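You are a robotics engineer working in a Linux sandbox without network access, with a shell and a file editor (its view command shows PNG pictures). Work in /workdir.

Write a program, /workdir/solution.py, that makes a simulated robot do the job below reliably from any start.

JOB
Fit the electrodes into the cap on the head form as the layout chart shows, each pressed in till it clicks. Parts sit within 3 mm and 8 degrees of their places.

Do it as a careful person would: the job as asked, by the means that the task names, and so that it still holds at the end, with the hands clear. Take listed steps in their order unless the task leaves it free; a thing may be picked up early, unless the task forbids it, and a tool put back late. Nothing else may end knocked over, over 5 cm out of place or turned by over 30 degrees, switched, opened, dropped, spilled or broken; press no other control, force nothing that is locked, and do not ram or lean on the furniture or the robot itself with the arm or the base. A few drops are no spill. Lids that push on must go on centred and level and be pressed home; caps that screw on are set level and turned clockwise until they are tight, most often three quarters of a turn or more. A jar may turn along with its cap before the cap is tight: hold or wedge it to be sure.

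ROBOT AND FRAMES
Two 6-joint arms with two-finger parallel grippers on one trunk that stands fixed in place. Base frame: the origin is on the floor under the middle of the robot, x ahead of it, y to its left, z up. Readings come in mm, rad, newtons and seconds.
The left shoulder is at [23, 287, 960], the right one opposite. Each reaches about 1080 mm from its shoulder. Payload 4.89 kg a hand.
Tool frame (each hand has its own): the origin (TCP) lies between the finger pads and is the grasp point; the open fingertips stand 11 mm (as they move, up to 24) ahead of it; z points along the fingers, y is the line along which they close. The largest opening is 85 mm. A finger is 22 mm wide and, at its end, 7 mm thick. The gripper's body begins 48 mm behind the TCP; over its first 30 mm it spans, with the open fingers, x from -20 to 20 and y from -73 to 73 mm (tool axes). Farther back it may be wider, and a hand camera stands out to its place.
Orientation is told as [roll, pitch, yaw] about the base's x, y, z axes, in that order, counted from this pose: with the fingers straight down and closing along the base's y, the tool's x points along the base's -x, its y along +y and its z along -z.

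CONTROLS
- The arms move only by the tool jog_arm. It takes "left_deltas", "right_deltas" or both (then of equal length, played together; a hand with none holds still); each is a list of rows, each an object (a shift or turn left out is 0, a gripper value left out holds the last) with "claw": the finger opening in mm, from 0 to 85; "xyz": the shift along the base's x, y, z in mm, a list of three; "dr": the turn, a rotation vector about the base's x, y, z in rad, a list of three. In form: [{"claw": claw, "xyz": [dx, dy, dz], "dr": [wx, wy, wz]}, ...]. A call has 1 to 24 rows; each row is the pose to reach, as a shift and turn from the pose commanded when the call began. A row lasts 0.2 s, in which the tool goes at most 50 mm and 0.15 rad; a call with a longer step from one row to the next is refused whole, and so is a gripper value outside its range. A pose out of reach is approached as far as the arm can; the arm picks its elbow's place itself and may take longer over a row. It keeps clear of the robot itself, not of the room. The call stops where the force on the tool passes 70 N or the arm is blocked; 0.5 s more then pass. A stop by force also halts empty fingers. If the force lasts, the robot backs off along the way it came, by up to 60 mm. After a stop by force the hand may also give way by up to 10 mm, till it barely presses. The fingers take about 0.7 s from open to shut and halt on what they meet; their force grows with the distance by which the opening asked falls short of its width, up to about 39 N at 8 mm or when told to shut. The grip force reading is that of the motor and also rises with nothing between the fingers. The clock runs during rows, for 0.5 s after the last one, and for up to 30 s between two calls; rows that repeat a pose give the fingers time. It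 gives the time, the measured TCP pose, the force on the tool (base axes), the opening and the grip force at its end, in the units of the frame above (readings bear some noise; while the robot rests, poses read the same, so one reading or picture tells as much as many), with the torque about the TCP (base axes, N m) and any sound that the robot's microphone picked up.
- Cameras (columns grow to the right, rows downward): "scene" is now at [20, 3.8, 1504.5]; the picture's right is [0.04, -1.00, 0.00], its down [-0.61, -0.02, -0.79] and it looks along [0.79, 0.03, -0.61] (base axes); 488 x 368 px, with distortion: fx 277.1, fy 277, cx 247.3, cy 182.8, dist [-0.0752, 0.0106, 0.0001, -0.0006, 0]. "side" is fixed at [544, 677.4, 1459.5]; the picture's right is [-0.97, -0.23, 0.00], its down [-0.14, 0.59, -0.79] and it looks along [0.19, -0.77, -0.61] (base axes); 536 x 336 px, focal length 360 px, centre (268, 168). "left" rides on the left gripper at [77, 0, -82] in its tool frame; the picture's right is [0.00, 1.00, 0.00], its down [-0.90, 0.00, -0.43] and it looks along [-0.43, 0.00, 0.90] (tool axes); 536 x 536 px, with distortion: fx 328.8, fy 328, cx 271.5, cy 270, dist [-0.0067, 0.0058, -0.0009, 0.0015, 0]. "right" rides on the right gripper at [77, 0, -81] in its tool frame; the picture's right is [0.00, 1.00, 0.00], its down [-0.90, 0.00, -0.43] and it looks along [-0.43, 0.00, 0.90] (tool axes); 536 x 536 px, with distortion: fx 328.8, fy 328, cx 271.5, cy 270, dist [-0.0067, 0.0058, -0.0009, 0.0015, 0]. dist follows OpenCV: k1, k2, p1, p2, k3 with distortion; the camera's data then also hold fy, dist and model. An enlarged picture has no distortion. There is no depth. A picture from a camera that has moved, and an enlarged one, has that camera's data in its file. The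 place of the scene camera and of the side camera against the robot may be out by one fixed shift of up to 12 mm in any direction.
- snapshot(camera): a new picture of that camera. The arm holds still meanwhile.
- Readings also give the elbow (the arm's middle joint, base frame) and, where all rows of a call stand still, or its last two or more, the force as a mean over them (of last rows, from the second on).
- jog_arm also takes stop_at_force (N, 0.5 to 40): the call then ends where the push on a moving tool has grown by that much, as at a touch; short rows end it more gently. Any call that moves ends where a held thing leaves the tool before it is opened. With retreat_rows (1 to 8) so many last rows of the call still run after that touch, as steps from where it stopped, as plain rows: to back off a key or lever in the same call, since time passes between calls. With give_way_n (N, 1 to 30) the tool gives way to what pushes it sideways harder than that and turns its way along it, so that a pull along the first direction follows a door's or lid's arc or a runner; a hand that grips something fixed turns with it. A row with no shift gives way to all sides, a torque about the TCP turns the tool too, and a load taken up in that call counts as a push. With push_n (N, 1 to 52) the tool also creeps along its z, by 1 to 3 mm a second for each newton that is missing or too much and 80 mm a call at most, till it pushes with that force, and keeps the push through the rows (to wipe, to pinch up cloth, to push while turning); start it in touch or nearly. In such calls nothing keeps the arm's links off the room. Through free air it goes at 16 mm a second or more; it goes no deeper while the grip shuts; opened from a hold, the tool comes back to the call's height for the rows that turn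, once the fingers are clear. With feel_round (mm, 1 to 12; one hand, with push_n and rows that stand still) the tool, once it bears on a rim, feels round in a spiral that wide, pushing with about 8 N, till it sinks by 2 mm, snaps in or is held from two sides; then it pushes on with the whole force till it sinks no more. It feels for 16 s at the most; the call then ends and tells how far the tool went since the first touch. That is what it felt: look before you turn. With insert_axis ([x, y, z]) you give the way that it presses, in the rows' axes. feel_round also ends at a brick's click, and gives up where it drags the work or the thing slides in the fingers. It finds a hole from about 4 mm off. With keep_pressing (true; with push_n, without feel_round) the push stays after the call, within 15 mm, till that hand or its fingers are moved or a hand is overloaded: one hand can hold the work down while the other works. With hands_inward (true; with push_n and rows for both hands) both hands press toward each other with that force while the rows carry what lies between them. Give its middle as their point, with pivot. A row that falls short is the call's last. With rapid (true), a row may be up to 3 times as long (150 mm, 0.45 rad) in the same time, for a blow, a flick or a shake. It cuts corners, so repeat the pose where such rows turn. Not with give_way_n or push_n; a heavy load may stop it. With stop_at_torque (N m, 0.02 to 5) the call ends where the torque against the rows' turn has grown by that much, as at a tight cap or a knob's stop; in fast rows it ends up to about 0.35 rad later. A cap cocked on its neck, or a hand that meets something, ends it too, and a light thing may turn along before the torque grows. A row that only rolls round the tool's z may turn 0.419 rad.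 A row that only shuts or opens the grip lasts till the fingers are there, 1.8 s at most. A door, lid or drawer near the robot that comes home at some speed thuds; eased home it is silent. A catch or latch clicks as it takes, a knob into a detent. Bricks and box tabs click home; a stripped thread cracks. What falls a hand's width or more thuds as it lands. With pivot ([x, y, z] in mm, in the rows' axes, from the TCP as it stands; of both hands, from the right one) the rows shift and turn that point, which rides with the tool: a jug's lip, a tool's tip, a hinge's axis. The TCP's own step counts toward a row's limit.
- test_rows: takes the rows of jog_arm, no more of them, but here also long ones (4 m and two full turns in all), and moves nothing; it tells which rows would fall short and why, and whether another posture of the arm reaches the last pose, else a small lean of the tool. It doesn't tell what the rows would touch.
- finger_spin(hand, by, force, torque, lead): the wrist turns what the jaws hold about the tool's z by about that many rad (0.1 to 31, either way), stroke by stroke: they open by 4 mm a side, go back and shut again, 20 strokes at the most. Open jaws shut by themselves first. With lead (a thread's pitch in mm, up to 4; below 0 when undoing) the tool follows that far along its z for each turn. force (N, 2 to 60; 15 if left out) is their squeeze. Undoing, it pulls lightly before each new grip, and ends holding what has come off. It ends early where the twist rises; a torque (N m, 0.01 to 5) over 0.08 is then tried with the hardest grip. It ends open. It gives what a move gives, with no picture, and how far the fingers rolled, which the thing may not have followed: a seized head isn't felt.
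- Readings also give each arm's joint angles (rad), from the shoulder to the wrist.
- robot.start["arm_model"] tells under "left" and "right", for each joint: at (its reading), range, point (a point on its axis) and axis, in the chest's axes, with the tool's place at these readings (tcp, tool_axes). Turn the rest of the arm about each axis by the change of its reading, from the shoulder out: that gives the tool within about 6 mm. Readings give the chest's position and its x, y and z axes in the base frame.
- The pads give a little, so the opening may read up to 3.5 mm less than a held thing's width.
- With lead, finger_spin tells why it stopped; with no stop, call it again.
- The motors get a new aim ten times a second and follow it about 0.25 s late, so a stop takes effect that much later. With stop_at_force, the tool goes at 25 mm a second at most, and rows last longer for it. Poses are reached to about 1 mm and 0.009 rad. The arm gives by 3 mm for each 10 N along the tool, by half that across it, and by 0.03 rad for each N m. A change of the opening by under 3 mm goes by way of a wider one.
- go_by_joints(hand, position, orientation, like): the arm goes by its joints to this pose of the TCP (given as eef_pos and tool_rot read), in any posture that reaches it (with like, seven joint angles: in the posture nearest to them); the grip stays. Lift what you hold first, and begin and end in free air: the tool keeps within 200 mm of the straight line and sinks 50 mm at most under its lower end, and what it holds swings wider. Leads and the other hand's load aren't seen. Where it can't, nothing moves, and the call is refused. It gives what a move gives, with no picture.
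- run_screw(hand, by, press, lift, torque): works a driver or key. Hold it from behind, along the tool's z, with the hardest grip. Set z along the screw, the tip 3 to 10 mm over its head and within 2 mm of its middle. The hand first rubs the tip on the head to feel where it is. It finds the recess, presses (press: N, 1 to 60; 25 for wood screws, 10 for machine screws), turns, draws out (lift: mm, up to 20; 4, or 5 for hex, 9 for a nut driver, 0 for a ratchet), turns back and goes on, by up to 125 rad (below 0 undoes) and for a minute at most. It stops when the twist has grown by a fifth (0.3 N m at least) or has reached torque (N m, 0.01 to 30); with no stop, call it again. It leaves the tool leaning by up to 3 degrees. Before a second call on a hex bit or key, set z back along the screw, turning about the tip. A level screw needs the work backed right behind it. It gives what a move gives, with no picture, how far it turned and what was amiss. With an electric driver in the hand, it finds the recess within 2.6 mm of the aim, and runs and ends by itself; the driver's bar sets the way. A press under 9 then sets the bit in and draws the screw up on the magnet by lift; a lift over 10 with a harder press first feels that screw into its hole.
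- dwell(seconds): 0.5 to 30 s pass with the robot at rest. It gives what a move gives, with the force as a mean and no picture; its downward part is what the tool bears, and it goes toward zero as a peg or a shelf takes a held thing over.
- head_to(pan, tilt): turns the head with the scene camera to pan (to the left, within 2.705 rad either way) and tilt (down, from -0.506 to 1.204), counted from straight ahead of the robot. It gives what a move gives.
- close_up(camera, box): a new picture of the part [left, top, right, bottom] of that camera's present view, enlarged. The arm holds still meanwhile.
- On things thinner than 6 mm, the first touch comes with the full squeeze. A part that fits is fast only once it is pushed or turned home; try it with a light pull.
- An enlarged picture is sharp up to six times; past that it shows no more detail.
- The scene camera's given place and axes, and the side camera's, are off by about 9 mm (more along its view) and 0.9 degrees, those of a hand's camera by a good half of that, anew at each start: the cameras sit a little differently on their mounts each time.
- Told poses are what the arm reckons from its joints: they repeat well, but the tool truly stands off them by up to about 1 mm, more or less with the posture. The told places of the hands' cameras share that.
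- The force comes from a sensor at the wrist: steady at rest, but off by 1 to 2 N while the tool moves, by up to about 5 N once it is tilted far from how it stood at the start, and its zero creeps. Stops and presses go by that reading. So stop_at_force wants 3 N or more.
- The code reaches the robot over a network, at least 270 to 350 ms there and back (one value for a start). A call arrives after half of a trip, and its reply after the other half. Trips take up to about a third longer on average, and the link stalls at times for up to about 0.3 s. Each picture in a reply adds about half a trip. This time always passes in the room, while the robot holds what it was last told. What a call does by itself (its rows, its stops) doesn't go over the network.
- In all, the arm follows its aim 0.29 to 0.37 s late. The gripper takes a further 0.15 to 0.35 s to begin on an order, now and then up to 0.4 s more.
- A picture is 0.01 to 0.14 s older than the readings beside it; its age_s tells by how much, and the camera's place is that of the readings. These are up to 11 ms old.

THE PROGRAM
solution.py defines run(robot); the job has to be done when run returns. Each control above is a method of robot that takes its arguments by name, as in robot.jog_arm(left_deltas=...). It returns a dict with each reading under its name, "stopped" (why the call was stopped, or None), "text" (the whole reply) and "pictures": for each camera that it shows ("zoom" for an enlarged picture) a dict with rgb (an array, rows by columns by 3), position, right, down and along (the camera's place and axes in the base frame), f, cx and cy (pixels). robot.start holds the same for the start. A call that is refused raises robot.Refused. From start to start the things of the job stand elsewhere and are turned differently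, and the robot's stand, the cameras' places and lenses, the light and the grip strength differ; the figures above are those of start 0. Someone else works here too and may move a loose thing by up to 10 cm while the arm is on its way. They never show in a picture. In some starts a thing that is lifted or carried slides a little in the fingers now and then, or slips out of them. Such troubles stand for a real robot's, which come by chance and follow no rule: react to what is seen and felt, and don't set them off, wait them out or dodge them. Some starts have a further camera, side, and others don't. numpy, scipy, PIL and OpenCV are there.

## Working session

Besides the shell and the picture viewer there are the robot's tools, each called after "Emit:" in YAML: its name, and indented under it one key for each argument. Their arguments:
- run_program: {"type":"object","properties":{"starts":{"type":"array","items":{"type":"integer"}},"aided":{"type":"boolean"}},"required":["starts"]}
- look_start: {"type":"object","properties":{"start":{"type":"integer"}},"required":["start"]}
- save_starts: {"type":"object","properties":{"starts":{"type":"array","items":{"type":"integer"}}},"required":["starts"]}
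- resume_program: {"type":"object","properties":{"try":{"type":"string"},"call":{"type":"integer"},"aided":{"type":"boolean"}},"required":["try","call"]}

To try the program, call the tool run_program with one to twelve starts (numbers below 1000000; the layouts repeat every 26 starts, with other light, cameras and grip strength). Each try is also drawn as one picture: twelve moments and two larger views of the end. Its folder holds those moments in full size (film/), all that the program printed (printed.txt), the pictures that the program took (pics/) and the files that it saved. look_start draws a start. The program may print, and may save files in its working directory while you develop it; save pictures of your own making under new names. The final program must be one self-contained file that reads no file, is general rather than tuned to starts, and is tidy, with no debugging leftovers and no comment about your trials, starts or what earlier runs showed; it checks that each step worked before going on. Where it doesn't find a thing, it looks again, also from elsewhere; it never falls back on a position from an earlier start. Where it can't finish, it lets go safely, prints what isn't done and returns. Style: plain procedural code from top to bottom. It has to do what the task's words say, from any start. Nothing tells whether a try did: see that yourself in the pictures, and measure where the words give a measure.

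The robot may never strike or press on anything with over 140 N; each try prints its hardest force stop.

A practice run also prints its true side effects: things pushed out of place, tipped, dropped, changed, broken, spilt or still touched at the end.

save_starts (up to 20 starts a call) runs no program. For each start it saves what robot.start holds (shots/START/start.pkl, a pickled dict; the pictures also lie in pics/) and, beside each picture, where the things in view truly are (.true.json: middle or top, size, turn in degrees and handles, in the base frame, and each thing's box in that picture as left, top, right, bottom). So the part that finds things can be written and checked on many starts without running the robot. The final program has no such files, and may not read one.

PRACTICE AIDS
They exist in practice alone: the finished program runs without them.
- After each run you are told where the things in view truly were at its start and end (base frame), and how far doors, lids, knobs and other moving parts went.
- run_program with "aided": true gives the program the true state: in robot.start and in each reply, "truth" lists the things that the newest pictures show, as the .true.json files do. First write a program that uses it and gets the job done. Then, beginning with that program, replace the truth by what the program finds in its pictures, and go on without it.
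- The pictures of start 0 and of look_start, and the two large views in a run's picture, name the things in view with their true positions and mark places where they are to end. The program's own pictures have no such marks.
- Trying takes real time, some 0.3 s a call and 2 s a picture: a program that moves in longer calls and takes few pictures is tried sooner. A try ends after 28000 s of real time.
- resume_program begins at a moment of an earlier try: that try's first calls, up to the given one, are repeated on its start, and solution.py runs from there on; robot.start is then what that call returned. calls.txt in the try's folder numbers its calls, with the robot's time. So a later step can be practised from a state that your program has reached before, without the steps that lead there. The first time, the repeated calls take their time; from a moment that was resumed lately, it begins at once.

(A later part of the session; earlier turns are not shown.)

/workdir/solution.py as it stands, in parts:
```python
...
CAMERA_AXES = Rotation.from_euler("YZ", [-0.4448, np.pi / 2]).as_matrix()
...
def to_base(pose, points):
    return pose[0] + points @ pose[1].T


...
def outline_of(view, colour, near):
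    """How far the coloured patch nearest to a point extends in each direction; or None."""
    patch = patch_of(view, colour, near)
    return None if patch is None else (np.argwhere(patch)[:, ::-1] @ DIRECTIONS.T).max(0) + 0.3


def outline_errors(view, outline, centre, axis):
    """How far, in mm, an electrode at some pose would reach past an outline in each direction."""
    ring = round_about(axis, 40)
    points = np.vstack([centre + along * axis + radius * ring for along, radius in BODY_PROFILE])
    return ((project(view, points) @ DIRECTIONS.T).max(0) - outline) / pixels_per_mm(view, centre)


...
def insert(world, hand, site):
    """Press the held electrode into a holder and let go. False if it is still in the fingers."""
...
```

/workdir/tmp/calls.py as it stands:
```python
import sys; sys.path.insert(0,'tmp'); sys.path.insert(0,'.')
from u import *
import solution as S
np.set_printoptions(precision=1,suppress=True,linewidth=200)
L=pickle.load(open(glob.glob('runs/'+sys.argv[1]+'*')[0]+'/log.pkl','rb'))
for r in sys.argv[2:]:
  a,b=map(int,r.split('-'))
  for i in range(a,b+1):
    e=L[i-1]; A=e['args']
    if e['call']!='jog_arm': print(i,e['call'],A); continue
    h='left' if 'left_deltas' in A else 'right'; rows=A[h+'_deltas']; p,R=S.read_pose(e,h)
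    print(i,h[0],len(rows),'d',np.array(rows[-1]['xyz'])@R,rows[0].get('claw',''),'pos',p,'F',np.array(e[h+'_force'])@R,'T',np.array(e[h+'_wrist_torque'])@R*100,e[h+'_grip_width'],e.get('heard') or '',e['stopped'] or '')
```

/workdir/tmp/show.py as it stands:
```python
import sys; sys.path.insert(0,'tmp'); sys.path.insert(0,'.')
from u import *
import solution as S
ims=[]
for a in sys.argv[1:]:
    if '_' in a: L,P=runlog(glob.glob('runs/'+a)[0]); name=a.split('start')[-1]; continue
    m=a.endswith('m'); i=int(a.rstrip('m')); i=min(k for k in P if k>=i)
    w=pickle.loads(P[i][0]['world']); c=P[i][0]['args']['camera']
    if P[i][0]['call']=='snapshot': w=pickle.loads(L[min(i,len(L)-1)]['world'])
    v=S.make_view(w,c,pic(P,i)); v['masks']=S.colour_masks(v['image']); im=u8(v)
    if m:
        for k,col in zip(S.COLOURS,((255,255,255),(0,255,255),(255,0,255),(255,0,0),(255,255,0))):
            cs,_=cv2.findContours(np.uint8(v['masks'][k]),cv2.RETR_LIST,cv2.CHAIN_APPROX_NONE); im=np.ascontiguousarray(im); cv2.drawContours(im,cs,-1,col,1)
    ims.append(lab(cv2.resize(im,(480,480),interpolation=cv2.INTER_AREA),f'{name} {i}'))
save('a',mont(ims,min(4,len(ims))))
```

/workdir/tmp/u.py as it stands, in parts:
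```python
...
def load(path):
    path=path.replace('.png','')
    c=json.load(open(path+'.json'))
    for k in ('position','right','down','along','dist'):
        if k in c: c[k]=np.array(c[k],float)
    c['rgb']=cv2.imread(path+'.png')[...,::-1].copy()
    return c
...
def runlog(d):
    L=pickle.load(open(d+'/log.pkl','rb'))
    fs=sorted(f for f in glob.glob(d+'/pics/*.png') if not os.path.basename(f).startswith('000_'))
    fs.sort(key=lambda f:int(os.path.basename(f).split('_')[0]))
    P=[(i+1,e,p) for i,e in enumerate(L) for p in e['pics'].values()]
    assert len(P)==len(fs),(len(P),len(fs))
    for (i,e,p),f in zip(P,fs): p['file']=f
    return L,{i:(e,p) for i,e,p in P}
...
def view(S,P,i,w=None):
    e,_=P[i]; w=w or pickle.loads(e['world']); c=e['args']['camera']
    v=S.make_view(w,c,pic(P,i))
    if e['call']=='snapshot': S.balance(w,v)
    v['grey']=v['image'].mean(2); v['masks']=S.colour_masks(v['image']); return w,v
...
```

```bash
cd /workdir && python3 tmp/calls.py 009_start28 99-109 156-164 214-229; echo; python3 tmp/calls.py 009_start32 228-240; python3 - <<'E'
import pickle
L=pickle.load(open('/workdir/runs/009_start32/log.pkl','rb'))
for i in (236,237,238): print(i,L[i-1]['text'][:1200]); print(L[i-1]['args'] if i==237 else '')
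E
awk '$1>=96 && $1<=109 || $1>=155 && $1<=190|| $1>=222 && $1<=233 || $1>=373' runs/009_start28/notes.txt | grep -v press | cut -c1-200 | head -70
```

```text
99 close_up {'camera': 'right', 'box': [200, 96, 329, 225]}
100 r 16 d [  6.2 -63.1  33.9]  pos [641.4  22.6 820.5] F [-0.1  0.1 -0.5] T [1.9 2.6 0.5] 29.7  
101 close_up {'camera': 'right', 'box': [163, 144, 362, 343]}
102 r 10 d [ 0.3 -0.2 44.7]  pos [651.5  19.3 777.2] F [-0.2  0.6 -1. ] T [ 9.1  5.9 -0.3] 29.7  
103 r 8 d [ 4.5  0.  17.4]  pos [651.6  19.2 758.7] F [-0.2  0.1 -1.3] T [ 1.5  5.8 -0.4] 29.7  
104 r 3 d [0. 0. 0.] 0.0 pos [651.5  19.2 758.7] F [-0.6  0.4 -1.5] T [ 4.2 10.4  1. ] 0.0  
105 r 3 d [0. 0. 0.] 29.0 pos [651.5  19.2 758.7] F [-0.2  0.1 -1.3] T [1.3 3.9 0.7] 28.7  
106 r 5 d [ -4.2   0.  -62.4]  pos [640.6  22.2 820.4] F [-0.4  0.3 -0.2] T [4.4 7.2 0.9] 28.7  
107 r 7 d [ 32.6 109.4 -30.2]  pos [698.2 118.9 854.5] F [-0.5 -1.2  0.8] T [-19.2   6.4  -1. ] 28.7  
108 snapshot {'camera': 'right'}
109 close_up {'camera': 'right', 'box': [198, 99, 327, 227]}
156 l 12 d [-183.8   51.    37.8]  pos [758.5  79.1 914. ] F [-0.3 -0.4  0.7] T [-5.9  7.1  1.2] 29.7  
157 snapshot {'camera': 'left'}
158 close_up {'camera': 'left', 'box': [228, 130, 326, 228]}
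159 l 20 d [-14.7 -22.   70.6]  pos [727.   52.3 851.4] F [0.9 0.9 0.2] T [ 16.3 -12.9  -0.9] 29.7  
160 l 6 d [ 0.7 -2.8 32.1]  pos [721.1  46.8 820.1] F [0.9 0.6 0.7] T [ 10.8 -14.    0.2] 29.7  
161 close_up {'camera': 'left', 'box': [184, 162, 375, 354]}
162 l 15 d [-60.2  24.8 -49.6]  pos [645.7  21.6 841.3] F [ 0.9 -0.6  2.2] T [-10.7 -14.1  -0.3] 29.7  
163 snapshot {'camera': 'left'}
164 close_up {'camera': 'left', 'box': [230, 211, 349, 330]}
214 close_up {'camera': 'left', 'box': [220, 122, 344, 246]}
215 l 16 d [-16.6  58.6  34.8]  pos [598.1 -23.1 819.9] F [0.1 0.3 0.6] T [ 7.6 -0.9 -0. ] 29.7  
216 close_up {'camera': 'left', 'box': [185, 178, 374, 366]}
217 l 11 d [-0.2 -0.4 45.5]  pos [598.4 -23.  774.6] F [-0.8  0.7  0.5] T [12.3 11.3 -1. ] 29.7  
218 l 8 d [ 0.1 -0.  18. ]  pos [598.6 -23.2 756.1] F [-0.2  0.7  0.2] T [11.4  3.8 -0. ] 29.7  
219 l 3 d [0. 0. 0.] 0.0 pos [598.7 -23.2 756.2] F [0.2 1.1 0.5] T [18.7 -1.6  0. ] 16.8  
220 close_up {'camera': 'left', 'box': [221, 276, 344, 399]}
221 l 5 d [  0.1  -0.  -63. ]  pos [598.4 -23.3 819.8] F [-0.2  0.6  1.7] T [10.6  4.3  0. ] 16.8  
222 l 10 d [-166.5  -58.1 -145. ]  pos [ 719.7  -81.4 1004. ] F [-0.4  0.5  1.2] T [11.6  6.  -3.2] 0.0 thud stopped in row 10 (left hand): the held thing left the tool; the commanded pose is now the measured one
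223 l 3 d [0. 0. 0.] 29.0 pos [ 719.7  -81.3 1004.2] F [-0.3  0.2  1.2] T [ 5.5  5.  -2.6] 28.7  
224 l 15 d [-182.5   55.3  105.6]  pos [681.3  58.8 841.6] F [-0.6 -1.1  0.9] T [-15.4  11.5  -1.1] 28.7  
225 snapshot {'camera': 'left'}
226 close_up {'camera': 'left', 'box': [195, 115, 318, 238]}
227 l 3 d [-38.6 -11.7 -11.9]  pos [692.9  99.1 840.1] F [-0.6 -1.2  1. ] T [-19.3  10.    0.4] 28.7  
228 snapshot {'camera': 'left'}
229 close_up {'camera': 'left', 'box': [215, 119, 339, 242]}

228 close_up {'camera': 'right', 'box': [206, 109, 338, 240]}
229 r 20 d [-22.7  27.5  -7.2]  pos [ 907.  -375.5  870.5] F [-1.   1.   0.5] T [14.9 13.3 -2. ] 29.7  
230 r 10 d [-3.9  0.4 52.7]  pos [ 906.5 -357.3  820.5] F [-1.4 -0.7 -0.1] T [-10.5  16.9  -0.3] 29.7  
231 close_up {'camera': 'right', 'box': [172, 158, 375, 361]}
232 r 10 d [ 0.4  0.1 44.8]  pos [ 906.8 -346.3  777.3] F [-1.3 -0.   0. ] T [-0.3 20.  -1. ] 29.7  
233 r 8 d [ 4.6  0.  17.4]  pos [ 906.7 -346.5  758.9] F [-0.8 -0.4 -0.1] T [-6.6 12.  -1.4] 29.7  
234 r 3 d [0. 0. 0.] 0.0 pos [ 906.7 -346.6  759. ] F [-1.1 -0.6 -0. ] T [-7.2 15.  -0.2] 16.8  
235 close_up {'camera': 'right', 'box': [207, 272, 340, 404]}
236 r 5 d [ -4.6  -0.  -62.4]  pos [ 905.9 -358.3  820.7] F [-1.3 -0.6 -0.3] T [-6.9 19.   0.8] 16.8  
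237 r 20 d [  54.4   65.6 -149.9]  pos [ 870.4 -385.   899.7] F [-0.7  1.2 -0.2] T [19.   9.8 -1.3] 0.0 thud stopped in row 12 (right hand): the held thing left the tool; the commanded pose is now the measured one
238 r 3 d [0. 0. 0.] 29.0 pos [ 870.4 -384.6  899.8] F [-1.3  1.4  0.1] T [20.3 16.4 -1.2] 28.8 thud, thud 
239 r 20 d [ -25.9 -187.5   34.7]  pos [ 687.7 -426.4  858.9] F [ 1.8  0.1 -0. ] T [  2.  -24.9  -0. ] 28.8  
240 r 2 d [ -1.9 -10.4   3.2]  pos [ 677.7 -428.   855.2] F [ 1.  -0.1 -0.4] T [ -0.  -14.    0.1] 28.8  
236 clock: 488.9
left_eef_pos: [434.9, 451.8, 1199.4]
left_tool_rot: [0.0, -0.002, -0.002]
left_force: [-0.7, 0.5, -0.3]
left_wrist_torque: [-0.07, -0.09, 0.0]
left_grip_width: 29.1
left_gripper_force: 0.0
left_joint angles: [-0.449, -0.319, 0.0, 1.691, 1.374, 1.571, -0.45]
left_elbow: [-56.9, 356.0, 1364.1]
right_eef_pos: [905.9, -358.3, 820.7]
right_tool_rot: [-0.002, -0.26, 1.566]
right_force: [0.6, 1.2, 0.6]
right_wrist_torque: [-0.19, 0.07, 0.01]
right_grip_width: 16.8
right_gripper_force: 36.8
right_joint angles: [-0.159, 1.021, 0.0, 0.871, 1.854, 1.314, -1.73]
right_elbow: [419.1, -471.2, 1182.2]
right joints allow a turn about the tool's z of: [4.712, -1.222]
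chest position: [-0.1, -0.1, 960.0]
chest axes: [[1.0, 0.0, 0.0], [0.0, 1.0, 0.0], [0.0, 0.0, 1.0]]
head pan, tilt: [0.082, 0.972]

237 clock: 492.1
left_eef_pos: [435.0, 451.5, 1199.5]
left_tool_rot: [0.002, -0.002, -0.002]
left_force: [-0.4, 0.2, 0.2]
left_wrist_torque: [-0.01, -0.05, 0.0]
left_grip_width: 29.1
left_gripper_force: 0.0
left_joint angles: [-0.449, -0.319, 0.0, 1.691, 1.374, 1.571, -0.45]
left_elbow: [-56.9, 356.0, 1364.1]
right_eef_pos: [870.4, -385.0, 899.7]
right_tool_rot: [0.381, -0.199, 0.603]
right_force: [-0.1, 1.2, 0.8]
right_wrist_torque: [-0.21, -0.04, 0.01]
right_grip_width: 0.0
right_gripper_force: 29.9
right_joint angles: [-0.239, 0.909, 0.0, 0.88, 1.62, 1.176, -0.916]
right_elbow: [387.0, -493.0, 1220.9]
right joints allow a turn about the tool's z of: [3.84, -2.094]
chest position: [-0.2, -0.3, 960.0]
chest axes: [[1.0, -0.0002, 0.0001], [0.0002, 1.0, 0.0002], [-0.0001, -0.0002, 1.0]]
head pan, tilt: [0.082, 0.972]
heard: thud
stopped in row 12 (right hand): the held thing left the tool; the commanded pose is now the measured one
{'right_deltas': [{'xyz': [-0.16611588090609075, -7.737017551113013, 29.07403587185172], 'dr': [0.00026463974414628176, 0.0005332256451675176, -0.0015107295135747725]}, {'xyz': [-4.154298961175186, -9.876853998095783, 34.19657964384453], 'dr': [0.016718162870252507, 0.03504468095283325, -0.09729849281828745]}, {'xyz': [-7.779838403063081, -11.792759364978508, 38.95956915366912], 'dr': [0.031153017181157993, 0.06774818752718344, -0.18473302219724494]}, {'xyz': [-11.203349632444997, -13.577991227683924, 43.55379099881975], 'dr': [0.04429638353271832, 0.09981592079320277, -0.2676497367592932]}, {'xyz': [-14.592125944927147, -15.323854425870536, 48.19748648844063], 'dr': [0.05681005740784544, 0.1327189655770063, -0.3501034165044933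]}, {'xyz': [-18.114127078987508, -17.117677260146763, 53.1291006815062], 'dr': [0.06925723301985094, 0.16817040769015051, -0.436239345680494]}, {'xyz': [-21.913889264759064, -19.03145673213794, 58.57520588162197], 'dr': [0.08200128730993882, 0.20789457855349633, -0.529722984260438]}, {'xyz': [-26.18256467785261, -21.15773491678783, 64.85623900921269], 'dr': [0.09540017379992673, 0.25441490878704504, -0.6354998556227168]}, {'xyz': [-30.55284360449241, -23.3123323846649, 71.47473285158685], 'dr': [0.108017606093083, 0.30420776373063446, -0.7447093139690482]}, {'xyz': [-34.860695824755226, -25.418087874976834, 78.19543246984085], 'dr': [0.11925307099182844, 0.3555393746514152, -0.8533557709968697]}, {'xyz': [-39.103528556308675, -27.478693803339922, 85.01693302601734], 'dr': [0.12902614348920366, 0.4083982396686486, -0.9614215454990939]}, {'xyz': [-43.27888174188047, -29.497874762188587, 91.93776037157068], 'dr': [0.13724978309426306, 0.4627768008632851, -1.0688855520047]}, {'xyz': [-47.38361432394481, -31.478992495816726, 98.9549573645204], 'dr': [0.14382824234029595, 0.5186599668213503, -1.1757015640622621]}, {'xyz': [-51.41586412460629, -33.42598739909835, 106.0673686107757], 'dr': [0.14865966832577332, 0.5760509142250102, -1.2818483398913587]}, {'xyz': [-55.37338869174505, -35.342572077022055, 113.2728815132964], 'dr': [0.15163175473391355, 0.6349492491500095, -1.3872862846918144]}, {'xyz': [-59.08848654845201, -37.1515461795006, 120.25304407701196], 'dr': [0.15262161635695382, 0.6927234102090023, -1.4874757083384693]}, {'xyz': [-62.66841895242146, -38.90826332009391, 127.19017005485284], 'dr': [0.15171245149806953, 0.7508377729812563, -1.585196271136522]}, {'xyz': [-66.28520906663721, -40.70152740307623, 134.4228825892062], 'dr': [0.14869179911205824, 0.8121676675548966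, -1.6851598807014294]}, {'xyz': [-69.92805861903275, -42.53206525385582, 141.95112430770575], 'dr': [0.1432185899175119, 0.8768088913919679, -1.787163431182139]}, {'xyz': [-73.49490351936436, -44.35421801671913, 149.57597970823372], 'dr': [0.13515258728831794, 0.9431246003189994, -1.888378764367926]}]}
238 clock: 494.2
left_eef_pos: [434.9, 451.8, 1199.5]
left_tool_rot: [0.0, -0.002, -0.002]
left_force: [-0.1, 0.5, 0.1]
left_mean force: [-0.54, 0.57, -0.05]
left_wrist_torque: [-0.07, -0.01, 0.0]
left_grip_width: 29.1
left_gripper_force: 0.0
left_joint angles: [-0.449, -0.319, 0.0, 1.691, 1.374, 1.571, -0.45]
left_elbow: [-56.9, 356.0, 1364.1]
right_eef_pos: [870.4, -384.6, 899.8]
right_tool_rot: [0.378, -0.201, 0.606]
right_force: [0.2, 1.8, 0.7]
right_mean force: [0.2, 1.56, 0.5]
right_wrist_torque: [-0.26, 0.0, 0.03]
right_grip_width: 28.8
right_gripper_force: 0.0
right_joint angles: [-0.239, 0.908, 0.0, 0.88, 1.62, 1.178, -0.918]
right_elbow: [387.0, -493.0, 1220.9]
right joints allow a turn about the tool's z of: [3.84, -2.094]
chest position: [-0.1, -0.1, 960.0]
chest axes: [[1.0, 0.0, 0.0], [0.0, 1.0, 0.0], [0.0, 0.0, 1.0]]
head pan, tilt: [0.082, 0.972]
heard: thud, thud

99 rest blue [0.06,0.42,0.83,0.82,0.82,1.11,0.74,1.42,1.4 ,1.4 ] [653.12, 18.51,738.25] [0.,0.,1.]
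99 PLAN right blue -15. 0.39 0.78 FC4
101 before [ 0.51,-0.29,-0.35, 0.13] [ 0.47,-0.11,-0.35]
109 rest blue [0.07,0.44,0.82,0.82,0.82,0.59,0.21,0.9 ,0.91,0.91] [652.35,162.85,738.25] [0.,0.,1.]
109 PLAN right blue -15. 0.39 1.04 FC4
158 rest green [0.03,0.3 ,0.86,0.85,0.86,0.98,0.7 ,1.41,1.41,1.42] [712.79, 35.21,737.86] [0.,0.,1.]
158 PLAN left green -15. 0.39 1.26 Cz
161 before [-0.02, 0.16, 0.05,-0.28] [-0.21,-0.47, 0.03]
164 rest blue [0.82,0.86,0.14,0.3 ,0.3 ,1.24,1.28,1.22,1.21,1.21] [678.71, 14.48,728.36] [-1.  , 0.08, 0.  ]
164 pin 9.62 0.51
164 PLAN left blue 60. 2. 4.12 {'colour': 'blue', 'centre': array([588.89122082,  48.5649446 , 737.86193792]), 'axis': array([0., 0., 1.])}
167 before [-0.28, 0.09, 0.26,-0.41] [-0.4 , 0.01,-0.47]
171 gripped 16.8 [ 1.8, 0.5,-2.3] [ 0.19,-0.06, 0.18]
171 held [ 0.53, 0.13,-0.22, 0.3 ] 0.38 0.53
174 held [ 1.58, 0.22,-0.37, 4.02] 0.46 1.23
189 rest blue [0.04,0.37,0.83,0.83,0.82,1.11,0.75,1.41,1.41,1.42] [589.13, 48.68,737.86] [0.,0.,1.]
189 PLAN left blue 0. 0. 0.46 CP4
222    >> jog_arm stopped in row 10 (left hand): the held thing left the tool; the commanded pose is now the measured one thud []
222 LOST
226 rest yellow [0.87,0.89,0.45,0.45,0.64,1.3 ,1.34,1.11,1.02,1.03] [706.81,-27.69,728.36] [-0.77,-0.64, 0.  ]
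226 pin 0.84 4.83
229 rest blue [0.72,0.83,0.41,0.21,0.21,1.08,1.17,1.22,1.15,1.17] [692.61, 12.58,728.36] [-0.1,-1. , 0. ]
229 pin 2.94 10.06
229 NO PLAN
233 rest red [0.06,0.42,0.83,0.81,0.83,1.11,0.74,1.4 ,1.41,1.41] [ 589.34,-250.62, 738.25] [0.,0.,1.]
233 PLAN right red 0. 0. 0.46 FC3
373 short 0.27 1
381 rest yellow [0.86,0.86,0.7 ,0.7 ,0.73,1.28,1.36,0.88,0.88,1.19] [705.35,-28.7 ,728.36] [-0.72,-0.69, 0.  ]
381 pin 1.65 8.24
384 search [ 24.35,-97.73] 230 y
386 search [ 99.44,-14.48] 224 y
389 search [-25.,275.] 213 y
393 search [ 253.46,-147.97] 210 y
395 search [-336.66,  -1.51] 165 y
397 search [ 242.94,-245.88] 158 y
399 search [-275.84,-271.89] 124 y
402 search [-335.  , 218.33] 99 y
405 search [ 157.37,-388.7 ] 77 y
408 search [-117.5, 440. ] 59 y
411 search [-433.4 ,-326.41] 49 y
414 search [-373.44, 412.5 ] 29 
418 search [ 198.88,-532.64] 16 
420 search [ -76.15,-564.29] 12 
423 search [-570.83, 179.17] 7 
426 search [-605.56, -11.22] 2 
428 search [-563.36,-288.77] 0 
430 search [  -0.  ,-116.07] 297 b
432 search [-123.81,  20.24] 242 by
434 search [100.  , 14.29] 227 by
436 search [-100., -50.] 210 y
439 search [ 50.44,101.92] 205 y
443 search [ 264.29,-139.29] 199 y
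445 search [ 253.57,-246.43] 194 y
449 search [-287.18, 214.06] 161 y
452 search [  71.43,-385.71] 143 y
455 search [-19.31,393.52] 134 y
458 search [-379.17,-212.5 ] 101 y
461 search [-169.09, 485.51] 81 y
464 search [-210.29,-486.76] 59 y
467 search [-385.14, 367.63] 35 y
470 search [  20.,-535.] 20 y
473 search [-540. ,  47.5] 9 y
475 search [-380.,-455.] 3 y
477 search [-562.5,-237.5] 0 y
480 rest yellow [0.85,0.89,0.68,0.57,0.73,1.28,1.34,1.1 ,1.1 ,1.23] [709.76,-25.43,728.75] [-0.74,-0.67, 0.  ]
480 pin 0.52 5.95
483 rest yellow [0.83,0.91,0.83,0.76,0.74,1.1 ,1.22,1.07,1.07,1.17] [708.15,-22.67,728.75] [ 0.4 ,-0.92, 0.  ]
483 pin 0.84 0.67
486 rest yellow [0.67,0.83,0.72,0.61,0.65,1.17,1.08,1.27,0.88,0.99] [710.66,-27.32,728.75] [-0.75,-0.66, 0.  ]
486 pin 0.74 4.26
```

```bash
cd /workdir && awk '$1>=288 && $1<=303' runs/009_start33/notes.txt | cut -c1-200; python3 tmp/calls.py 009_start33 288-302;  python3 tmp/show.py 009_start28 101 103 107 160 162 229m 009_start33 294m 296m 302m 009_start32 238 240 242
```

```text
294 rest red [0.15,0.37,0.86,0.84,0.86,0.24,0.06,0.91,0.9 ,0.91] [ 696.57,-235.79, 744.07] [ 0., 0.,-1.]
294 PLAN right red 180. 2. 2.35 {'colour': 'red', 'centre': array([575.52405311, -44.91162266, 729.0697108 ]), 'axis': array([-0., -0., -1.])}
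298 before [ 1.1 , 2.65,-0.41,-1.7 ] [0.07,0.03,0.21]
302 rest red [0.11,0.49,0.81,0.84,0.82,0.56,0.18,0.9 ,0.91,0.9 ] [ 696.98,-236.35, 738.17] [0.,0.,1.]
302 PLAN right red 0. 0. 1.34 C3
288 l 2 d [ 0.6 -0.1  0. ]  pos [859.2 -71.  941.7] F [ 7.8 -0.1 -1.5] T [22.2 15.9 10.9] 16.8  
289 l 2 d [ 0.5 -0.1  0. ]  pos [859.3 -71.  941.6] F [ 3.8  1.3 -2.2] T [21.1 11.7 10.1] 16.8  
290 l 3 d [0. 0. 0.] 29.0 pos [859.3 -71.  941.7] F [0.2 0.5 1.2] T [11.8  0.4  2.2] 29.7  
291 l 5 d [ 22.7   0.2 -22.6]  pos [879.7 -61.4 959.7] F [0.4 0.9 1.5] T [15.2 -3.8  2. ] 29.7  
292 l 12 d [131.9 183.2  46.3]  pos [ 697.6 -201.7  971.9] F [1.  0.7 0.5] T [ 14.9 -15.    1.1] 29.7  
293 snapshot {'camera': 'left'}
294 close_up {'camera': 'left', 'box': [230, 214, 320, 304]}
295 l 20 d [  79.   637.5 -229.2]  pos [ 494.1  418.  1172.3] F [ 0.9 -0.5  0.7] T [ -5.6 -13.2   1.7] 29.7  
296 l 3 d [ 61.2  31.9 -25.3]  pos [ 433.3  450.  1197.9] F [ 0.7 -1.  -0. ] T [-15.1 -10.9   3.9] 29.7  
297 r 17 d [-278.5  298.8  372.5]  pos [ 696.6 -236.4  825.2] F [-0.2 -0.4 -0.4] T [-3.  1. -1.] 28.5  
298 close_up {'camera': 'right', 'box': [164, 174, 362, 371]}
299 snapshot {'camera': 'right'}
300 r 9 d [-60.5   0.1 -39.5]  pos [ 743.3 -283.5  854.9] F [ 0.2 -0.1 -0.7] T [-0.3 -5.7  2. ] 28.5  
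301 snapshot {'camera': 'right'}
302 close_up {'camera': 'right', 'box': [199, 108, 327, 237]}
```

View /workdir/tmp/a.png

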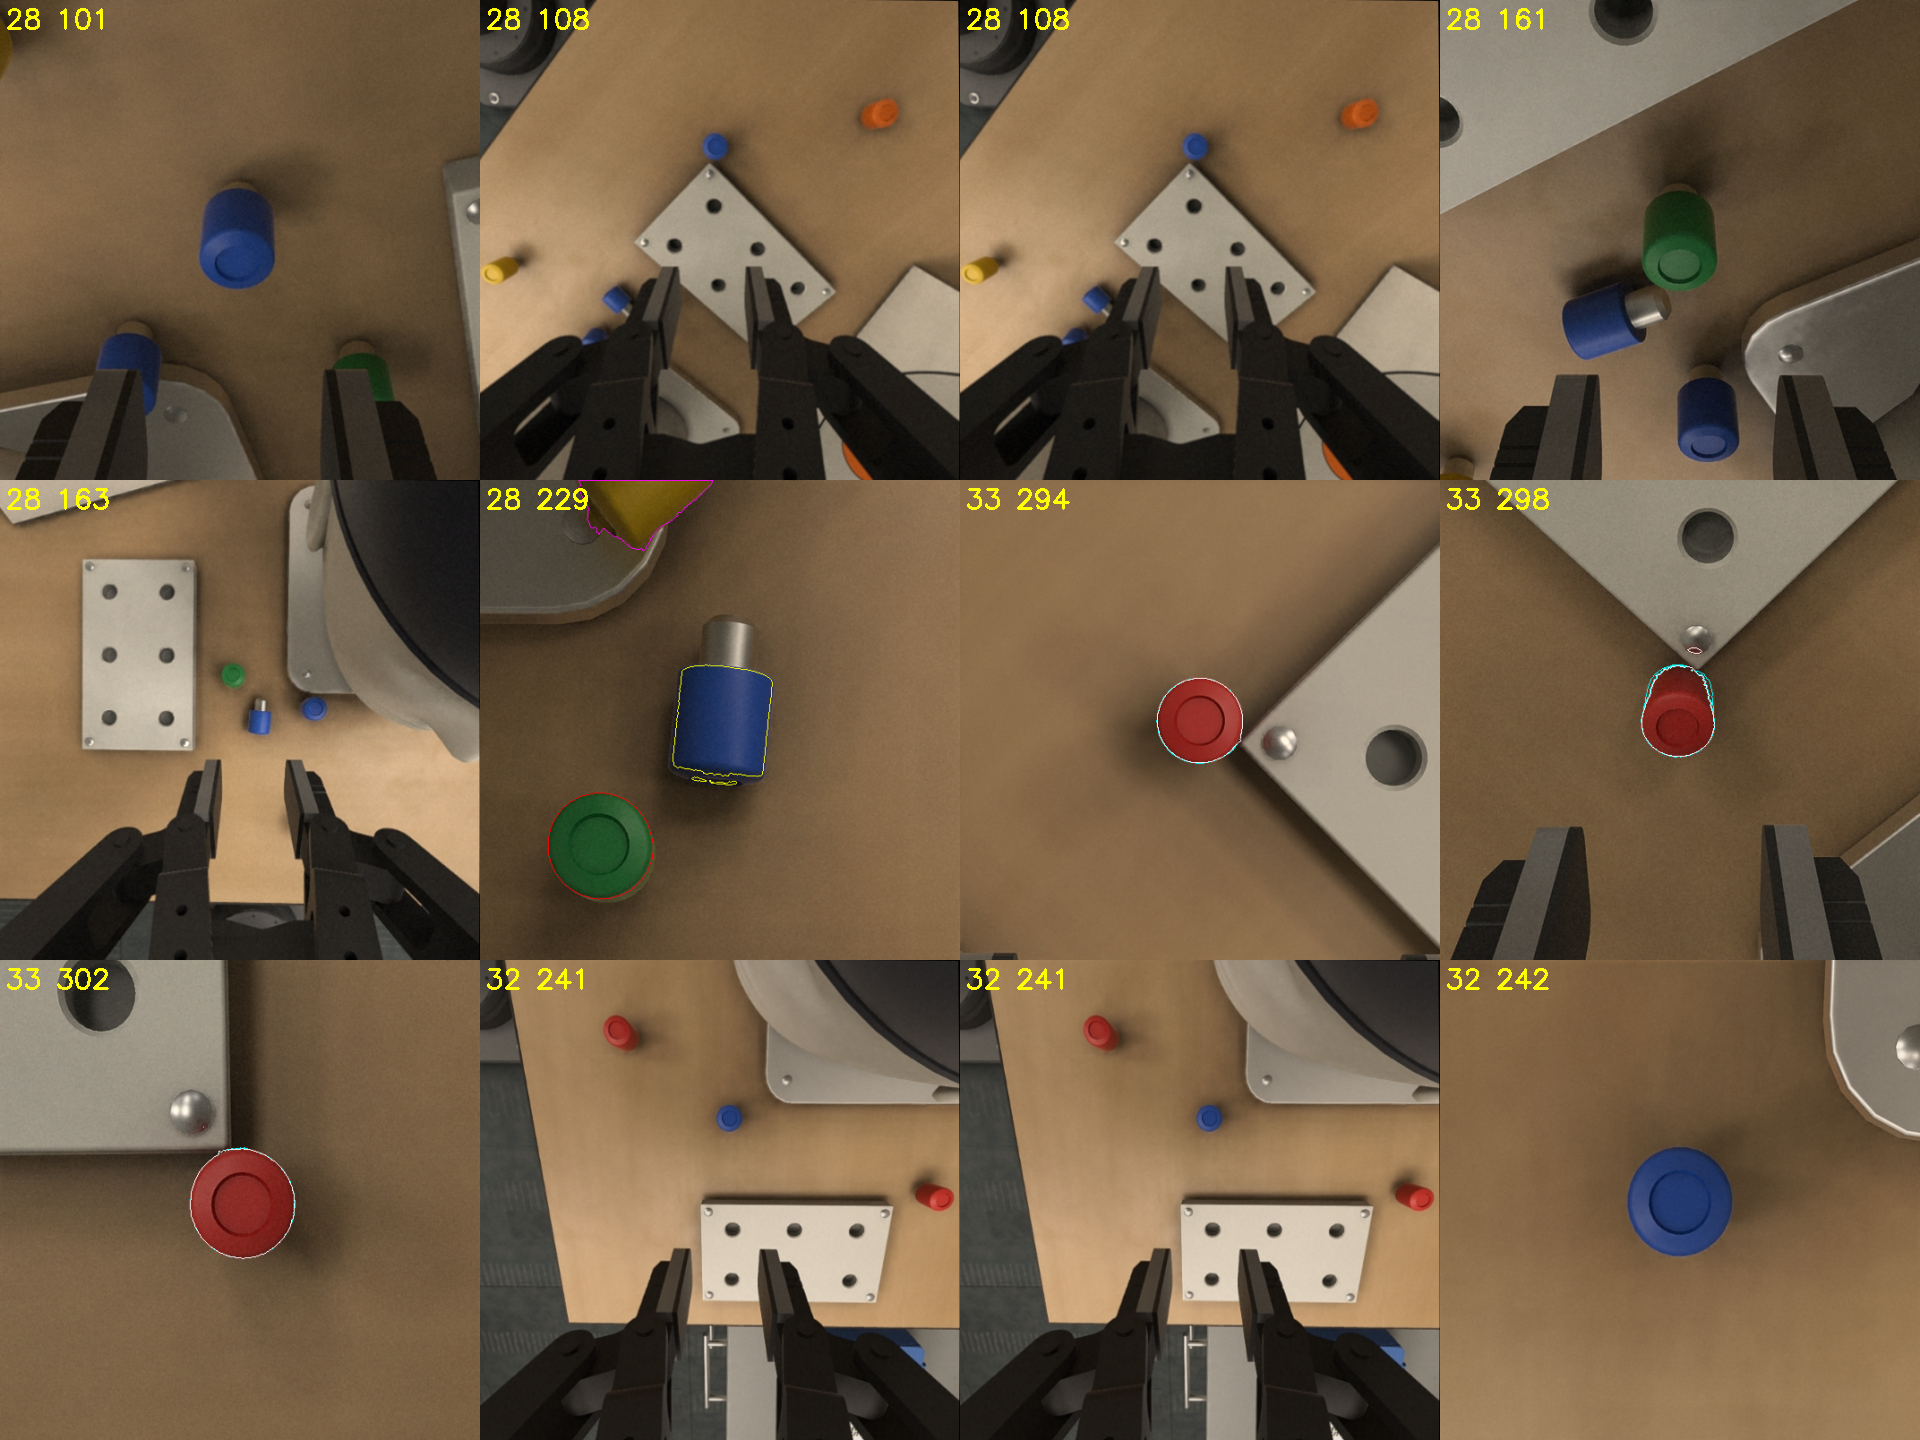

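```bash
cd /workdir && for s in 28 32 33 30; do echo "== $s"; grep "held \|short" runs/009_start$s/notes.txt | grep -v jog| awk '{printf "%s%s", $0, ($2=="short")?"\n":"  | "}' | cut -c1-200; done; python3 tmp/show.py 009_start28 226m 381m 480m 483m 486m 485 009_start33 278m 281m
```

```text
== 28
60 held [ 0.15,-0.08,-0.41, 1.44] 0.4 0.4  | 63 held [-0.62,-0.16, 1.36, 4.03] 0.09 0.29  | 70 short -0.09 1
82 held [ 1.85,-1.22,-3.01,11.08] 0.21 0.7  | 85 held [  7.47,  0.71,-12.82,  0.03] 0.39 1.4  | 92 short 0.16 1
116 held [-0.84, 0.02, 1.16,-0.32] 0.1 0.19  | 119 held [-0.85,-0.19, 1.75, 0.69] 0.11 0.24  | 126 short 0.34 1
141 held [0.32,0.25,0.2 ,0.33] 0.08 0.38  | 144 held [ 0.61, 0.47,-0.27, 0.61] 0.2 0.49  | 151 short -0.47 1
171 held [ 0.53, 0.13,-0.22, 0.3 ] 0.38 0.53  | 174 held [ 1.58, 0.22,-0.37, 4.02] 0.46 1.23  | 195 held [0.14,0.72,0.09,2.67] 0.34 0.52  | 198 held [-0.15, 0.14, 1.3 ,-0.  ] 0.11 0.59  | 205 short 0.
220 held [ 0.81, 0.92,-0.55, 7.42] 0.17 0.67  | 239 held [ 1.1 ,-1.09,-1.49,10.25] 0.19 0.72  | 242 held [ 0.53, 0.  , 0.04,-0.55] 0.09 0.36  | 249 short -0.5 1
261 held [ 0.89,-1.  ,-0.9 , 1.53] 0.51 0.62  | 265 held [ 0.34,-0.14,-0.01,-0.05] 0.13 0.25  | 272 short -0.25 1
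288 held [-0.52,-0.81,-0.23, 8.76] 0.18 0.52  | 291 held [ 4.42, 0.1 ,-8.62, 1.37] 0.18 1.27  | 298 short -0.5 1
312 held [-0.47,-0.07, 0.89, 0.06] 0.42 0.44  | 316 held [-0.52, 0.04, 1.3 , 2.09] 0.08 0.3  | 323 short 0.48 1
340 held [ 1.69, 0.14,-4.78,-1.7 ] 0.66 1.35  | 344 held [ 0.74, 0.08,-0.64, 5.02] 0.51 1.2  | 363 held [ 0.44, 0.72,-0.08, 1.53] 0.32 0.56  | 366 held [  6.69, -0.06,-10.01,  0.07] 0.19 1.1  | 373 sh
== 32
66 held [ 0.04, 0.17,-0.04, 0.64] 0.24 0.25  | 69 held [0.14,0.03,0.11,0.01] 0.05 0.16  | 76 short 0.11 1
89 held [ 3.43, 0.33,-5.69, 6.97] 0.35 0.61  | 93 held [-0.84, 0.11, 1.31, 3.61] 0.14 0.25  | 101 short 0.67 1
115 held [ 1.2 ,-0.09,-2.47, 9.75] 0.22 0.6  | 118 held [-0.71,-0.07, 0.79, 0.2 ] 0.07 0.11  | 123 short 2.93 1
136 held [-0.39, 0.01, 0.17, 0.9 ] 0.12 0.22  | 139 held [ 0.04, 0.04,-0.37,-0.1 ] 0.06 0.2  | 146 short -0.33 1
160 held [ 0.24, 0.12,-0.65, 3.42] 0.2 0.25  | 164 held [-0.12, 0.09, 0.33,-0.45] 0.1 0.13  | 171 short 0. 1
183 held [-0.12, 0.17,-0.24, 0.64] 0.3 0.41  | 186 held [-0.48,-0.12, 0.8 ,-0.81] 0.12 0.23  | 193 short 0.51 1
206 held [ 11.57, -0.33,-16.18,  6.28] 0.48 1.78  | 210 held [-0.2 , 0.11, 0.41, 0.66] 0.11 0.13  | 217 short -0.01 1
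235 held [-0.71, 0.01, 0.84, 4.82] 0.15 0.3  | 248 held [ 2.15,-0.14,-3.82, 2.75] 0.25 0.51  | 251 held [-0.98,-0.02, 1.66, 1.12] 0.08 0.27  | 258 short 0.79 1
272 held [-0.05, 0.03, 0.03, 0.66] 0.16 0.17  | 275 held [ 0.23, 0.08,-0.18, 0.39] 0.16 0.2  | 282 short -0.36 1
296 held [ 0.04,-0.13, 0.15, 5.34] 0.21 0.34  | 299 held [ 0.63,-0.01,-0.55, 0.7 ] 0.06 0.18  | 306 short -0.42 1
== 33
61 held [ 2.08,-0.36,-2.51, 1.4 ] 0.27 0.43  | 64 held [ 11.7 ,  0.28,-14.2 ,  1.68] 0.28 2.14  | 71 short -0.46 1
84 held [ 0.01,-0.47,-0.22, 6.74] 0.19 0.36  | 87 held [ 0.2 , 0.03,-0.17, 0.11] 0.16 0.17  | 94 short 0.07 1
107 held [-0.34, 0.06, 0.68, 0.91] 0.13 0.24  | 110 held [ 0.15, 0.21, 0.24,-0.38] 0.05 0.23  | 117 short 0.87 1
131 held [ 0.02, 0.11,-0.56, 2.13] 0.2 0.38  | 134 held [-0.86, 0.02, 0.99, 1.27] 0.07 0.22  | 142 short -0.36 1
157 held [ 0.64, 0.03,-1.18, 4.47] 0.26 0.32  | 160 held [-0.44, 0.02, 1.25, 0.31] 0.1 0.3  | 167 short -1.34 1
180 held [ 0.8 , 0.04,-1.25, 0.97] 0.25 0.39  | 183 held [  6.95, -1.23,-11.55,  0.81] 0.55 1.22  | 190 short -1.03 1
205 held [0.02,0.25,0.09,1.93] 0.12 0.26  | 208 held [-0.35, 0.16, 1.12, 1.57] 0.1 0.3  | 215 short -0.93 1
229 held [-0.13, 0.26,-0.26, 0.02] 0.12 0.31  | 232 held [ 11.19, -0.05,-19.07, -0.76] 0.45 2.33  | 239 short 0.35 1
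253 held [-0.41, 0.19, 0.41, 1.31] 0.14 0.19  | 256 held [-0.77, 0.23, 1.38,-0.48] 0.2 0.27  | 264 short -0.16 1
277 held [-0.  , 0.58, 0.03, 1.46] 0.38 0.72  | 281 held [ 0.4 , 0.51,-0.6 , 0.43] 0.31 0.45  | 287 short 2.27 1
308 held [ 2.85,-0.86,-4.71,10.66] 0.21 0.76  | 311 held [ 3.11, 0.7 ,-5.49, 2.06] 0.33 0.81  | 318 short 0.39 1
== 30
69 held [ 0.07,-0.23, 0.3 , 0.93] 0.3 0.44  | 72 held [ 0.55,-0.13, 0.16, 0.42] 0.18 0.58  | 80 short 0.63 1
94 held [ 4.25, 0.06,-8.39,14.46] 0.34 1.15  | 97 held [ 0.08, 0.01, 0.03,-0.58] 0.07 0.1  | 103 short 0.54 1
116 held [ 0.32,-0.21,-0.88, 0.79] 0.35 0.41  | 119 held [ 0.29,-0.17, 0.16,-0.02] 0.06 0.29  | 126 short 1.33 1
140 held [ 0.37,-0.07, 0.33, 0.45] 0.21 0.54  | 143 held [  7.6 ,  0.2 ,-12.08, -1.11] 0.4 1.35  | 150 short -0.54 1
166 held [0.34,0.05,0.04,2.08] 0.1 0.33  | 169 held [-0.02,-0.14, 0.77, 1.81] 0.07 0.38  | 176 short -1.35 1
191 held [ 0.34,-0.06,-0.47, 4.  ] 0.27 0.37  | 194 held [-0.27,-0.19, 1.38, 5.8 ] 0.11 0.6  | 201 short 1.35 1
214 held [ 0.08,-0.2 , 0.29, 1.57] 0.16 0.37  | 217 held [ 0.29,-0.03, 0.1 , 0.27] 0.05 0.27  | 224 short 0.25 1
237 held [ 3.39,-0.03,-6.49, 4.07] 0.28 0.62  | 240 held [-0.29,-0.1 , 1.37, 1.87] 0.09 0.45  | 247 short 1.32 1
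260 held [ 0.04,-0.28, 0.02, 1.56] 0.3 0.38  | 263 held [  6.93,  0.58,-11.83, -0.98] 0.52 1.27  | 270 short -0.76 1
283 held [ 0.23,-0.17,-0.2 , 2.88] 0.17 0.27  | 287 held [ 16.48,  3.03,-21.43,  2.11] 0.82 3.4  | 294 short -0.56 1
308 held [0.04,0.09,0.43,3.57] 0.2 0.4  | 311 held [-0.02, 0.23, 0.88, 5.33] 0.14 0.56  | 318 short 0.29 1
```

View /workdir/tmp/a.png

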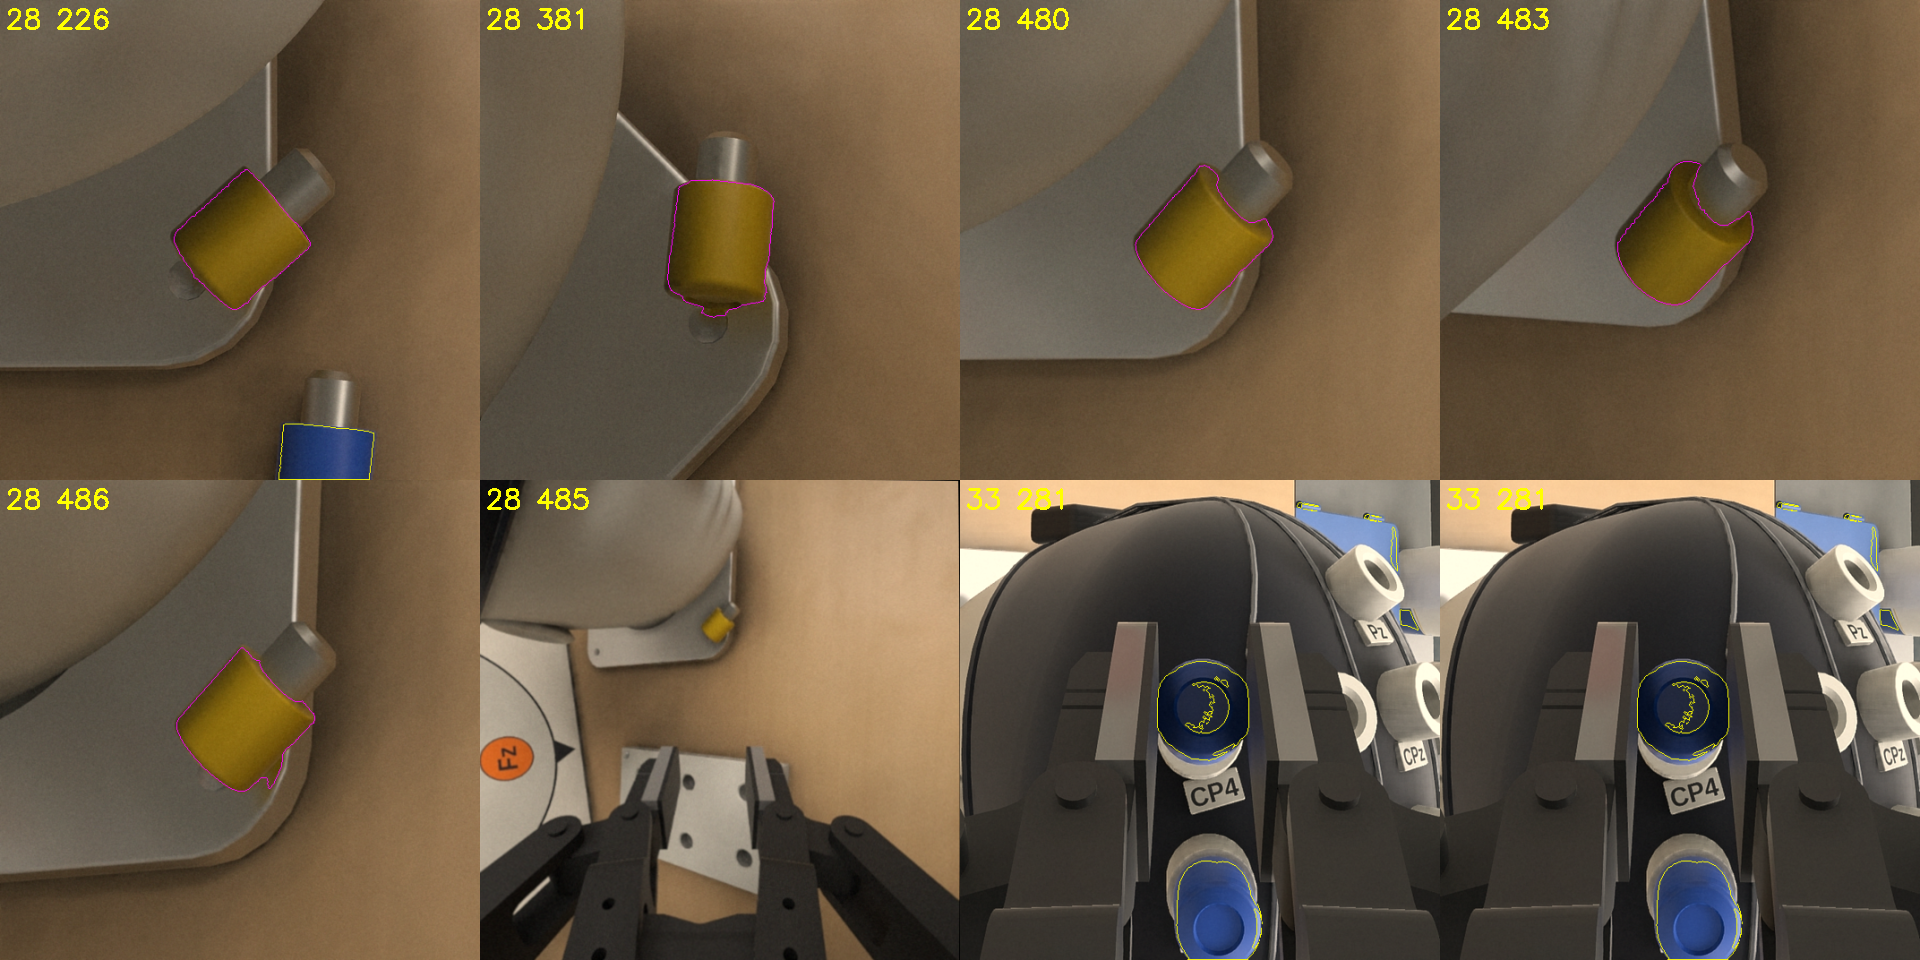

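```bash
cd /workdir && cat > tmp/t8.py <<'E'
import sys; sys.path.insert(0,'tmp'); sys.path.insert(0,'.')
from u import *
import solution as S
np.set_printoptions(precision=1,suppress=True,linewidth=200)
for d in sorted(glob.glob('runs/'+sys.argv[1]+'*')):
    L,P=runlog(d); out=[]
    for i in P:
        e=P[i][0]
        if e['call']!='close_up' or e['args']['camera']=='scene': continue
        w=pickle.loads(e['world']); h=e['args']['camera']
        if not w['held'][h]: continue
        w,v=view(S,P,i); R=v['told'][1]@S.CAMERA_AXES.T; tool=(v['told'][0]-R@S.CAMERA_PLACE,R); H=w['held'][h]
        c,ax=S.to_base(tool,H['centre']),R@H['axis']; o=S.outline_of(v,H['colour'],c)
        if o is None: out.append(f'{i}:None'); continue
        er=S.outline_errors(v,o,c,ax)
        out.append(f"{i}:{np.median(er[22:27]):.1f}/{np.median(er[6:11]):.1f}")
    print(d[-7:],' '.join(out))
E
python3 tmp/t8.py 009
```

```text
_start0 56:0.0/0.4 80:-0.1/0.2 105:0.3/-0.2 129:-0.1/0.9 151:-0.0/-0.1 175:-0.1/-0.8 199:1.1/-1.3 224:0.1/0.0 249:-0.0/-0.2 273:-0.3/-1.3 315:0.2/2.9 338:0.1/-1.7
_start1 59:0.1/-0.2 81:-0.0/-0.1 103:-0.0/-0.1 125:0.1/0.3 149:0.2/0.1 173:0.2/0.3 200:0.0/0.8 224:-1.6/0.3 246:-2.7/1.2 270:0.0/0.6 293:-2.2/0.1
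start28 63:-0.1/0.6 85:-0.2/-3.3 119:-0.0/0.5 144:-0.4/0.3 174:-0.4/2.9 198:-0.5/0.8 242:-0.4/0.4 265:-0.4/0.2 291:0.2/-2.7 316:-0.2/0.6 344:0.7/2.8 366:-0.5/-1.9
start30 72:-0.5/0.5 97:-0.0/0.1 119:-0.2/0.3 143:-0.6/-3.2 169:-0.2/0.8 194:-0.4/1.2 217:-0.3/0.3 240:-0.2/0.9 263:-0.1/-3.7 287:-7.1/0.3 311:-0.4/1.2
start31 59:0.0/0.2 83:0.4/0.2 106:-0.2/0.1 128:0.1/0.4 149:-0.2/0.4 173:-3.2/0.4 196:0.1/0.7 221:0.2/-0.2 244:-0.0/0.1 268:-0.3/0.3 290:-2.8/0.5
start32 69:-0.2/0.1 93:-0.1/0.7 118:0.2/0.0 139:0.1/-0.3 164:-0.1/0.2 186:0.1/0.3 210:-0.2/0.3 251:0.1/0.6 275:-0.2/0.1 299:-0.3/0.2
start33 64:-3.7/0.3 87:0.0/0.1 110:-0.2/0.3 134:0.4/0.2 160:-0.2/0.5 183:-0.2/-2.8 208:-0.1/0.7 232:0.2/-5.6 256:-0.0/0.8 281:0.2/0.2 311:0.0/-1.4
start34 63:0.1/0.1 87:-2.7/0.2 109:-0.2/0.2 134:-0.1/0.4 156:0.0/1.3 180:0.2/-0.2 204:-4.1/0.9 231:0.1/0.2 256:0.1/0.2 282:0.3/0.1 307:-3.5/0.2
```

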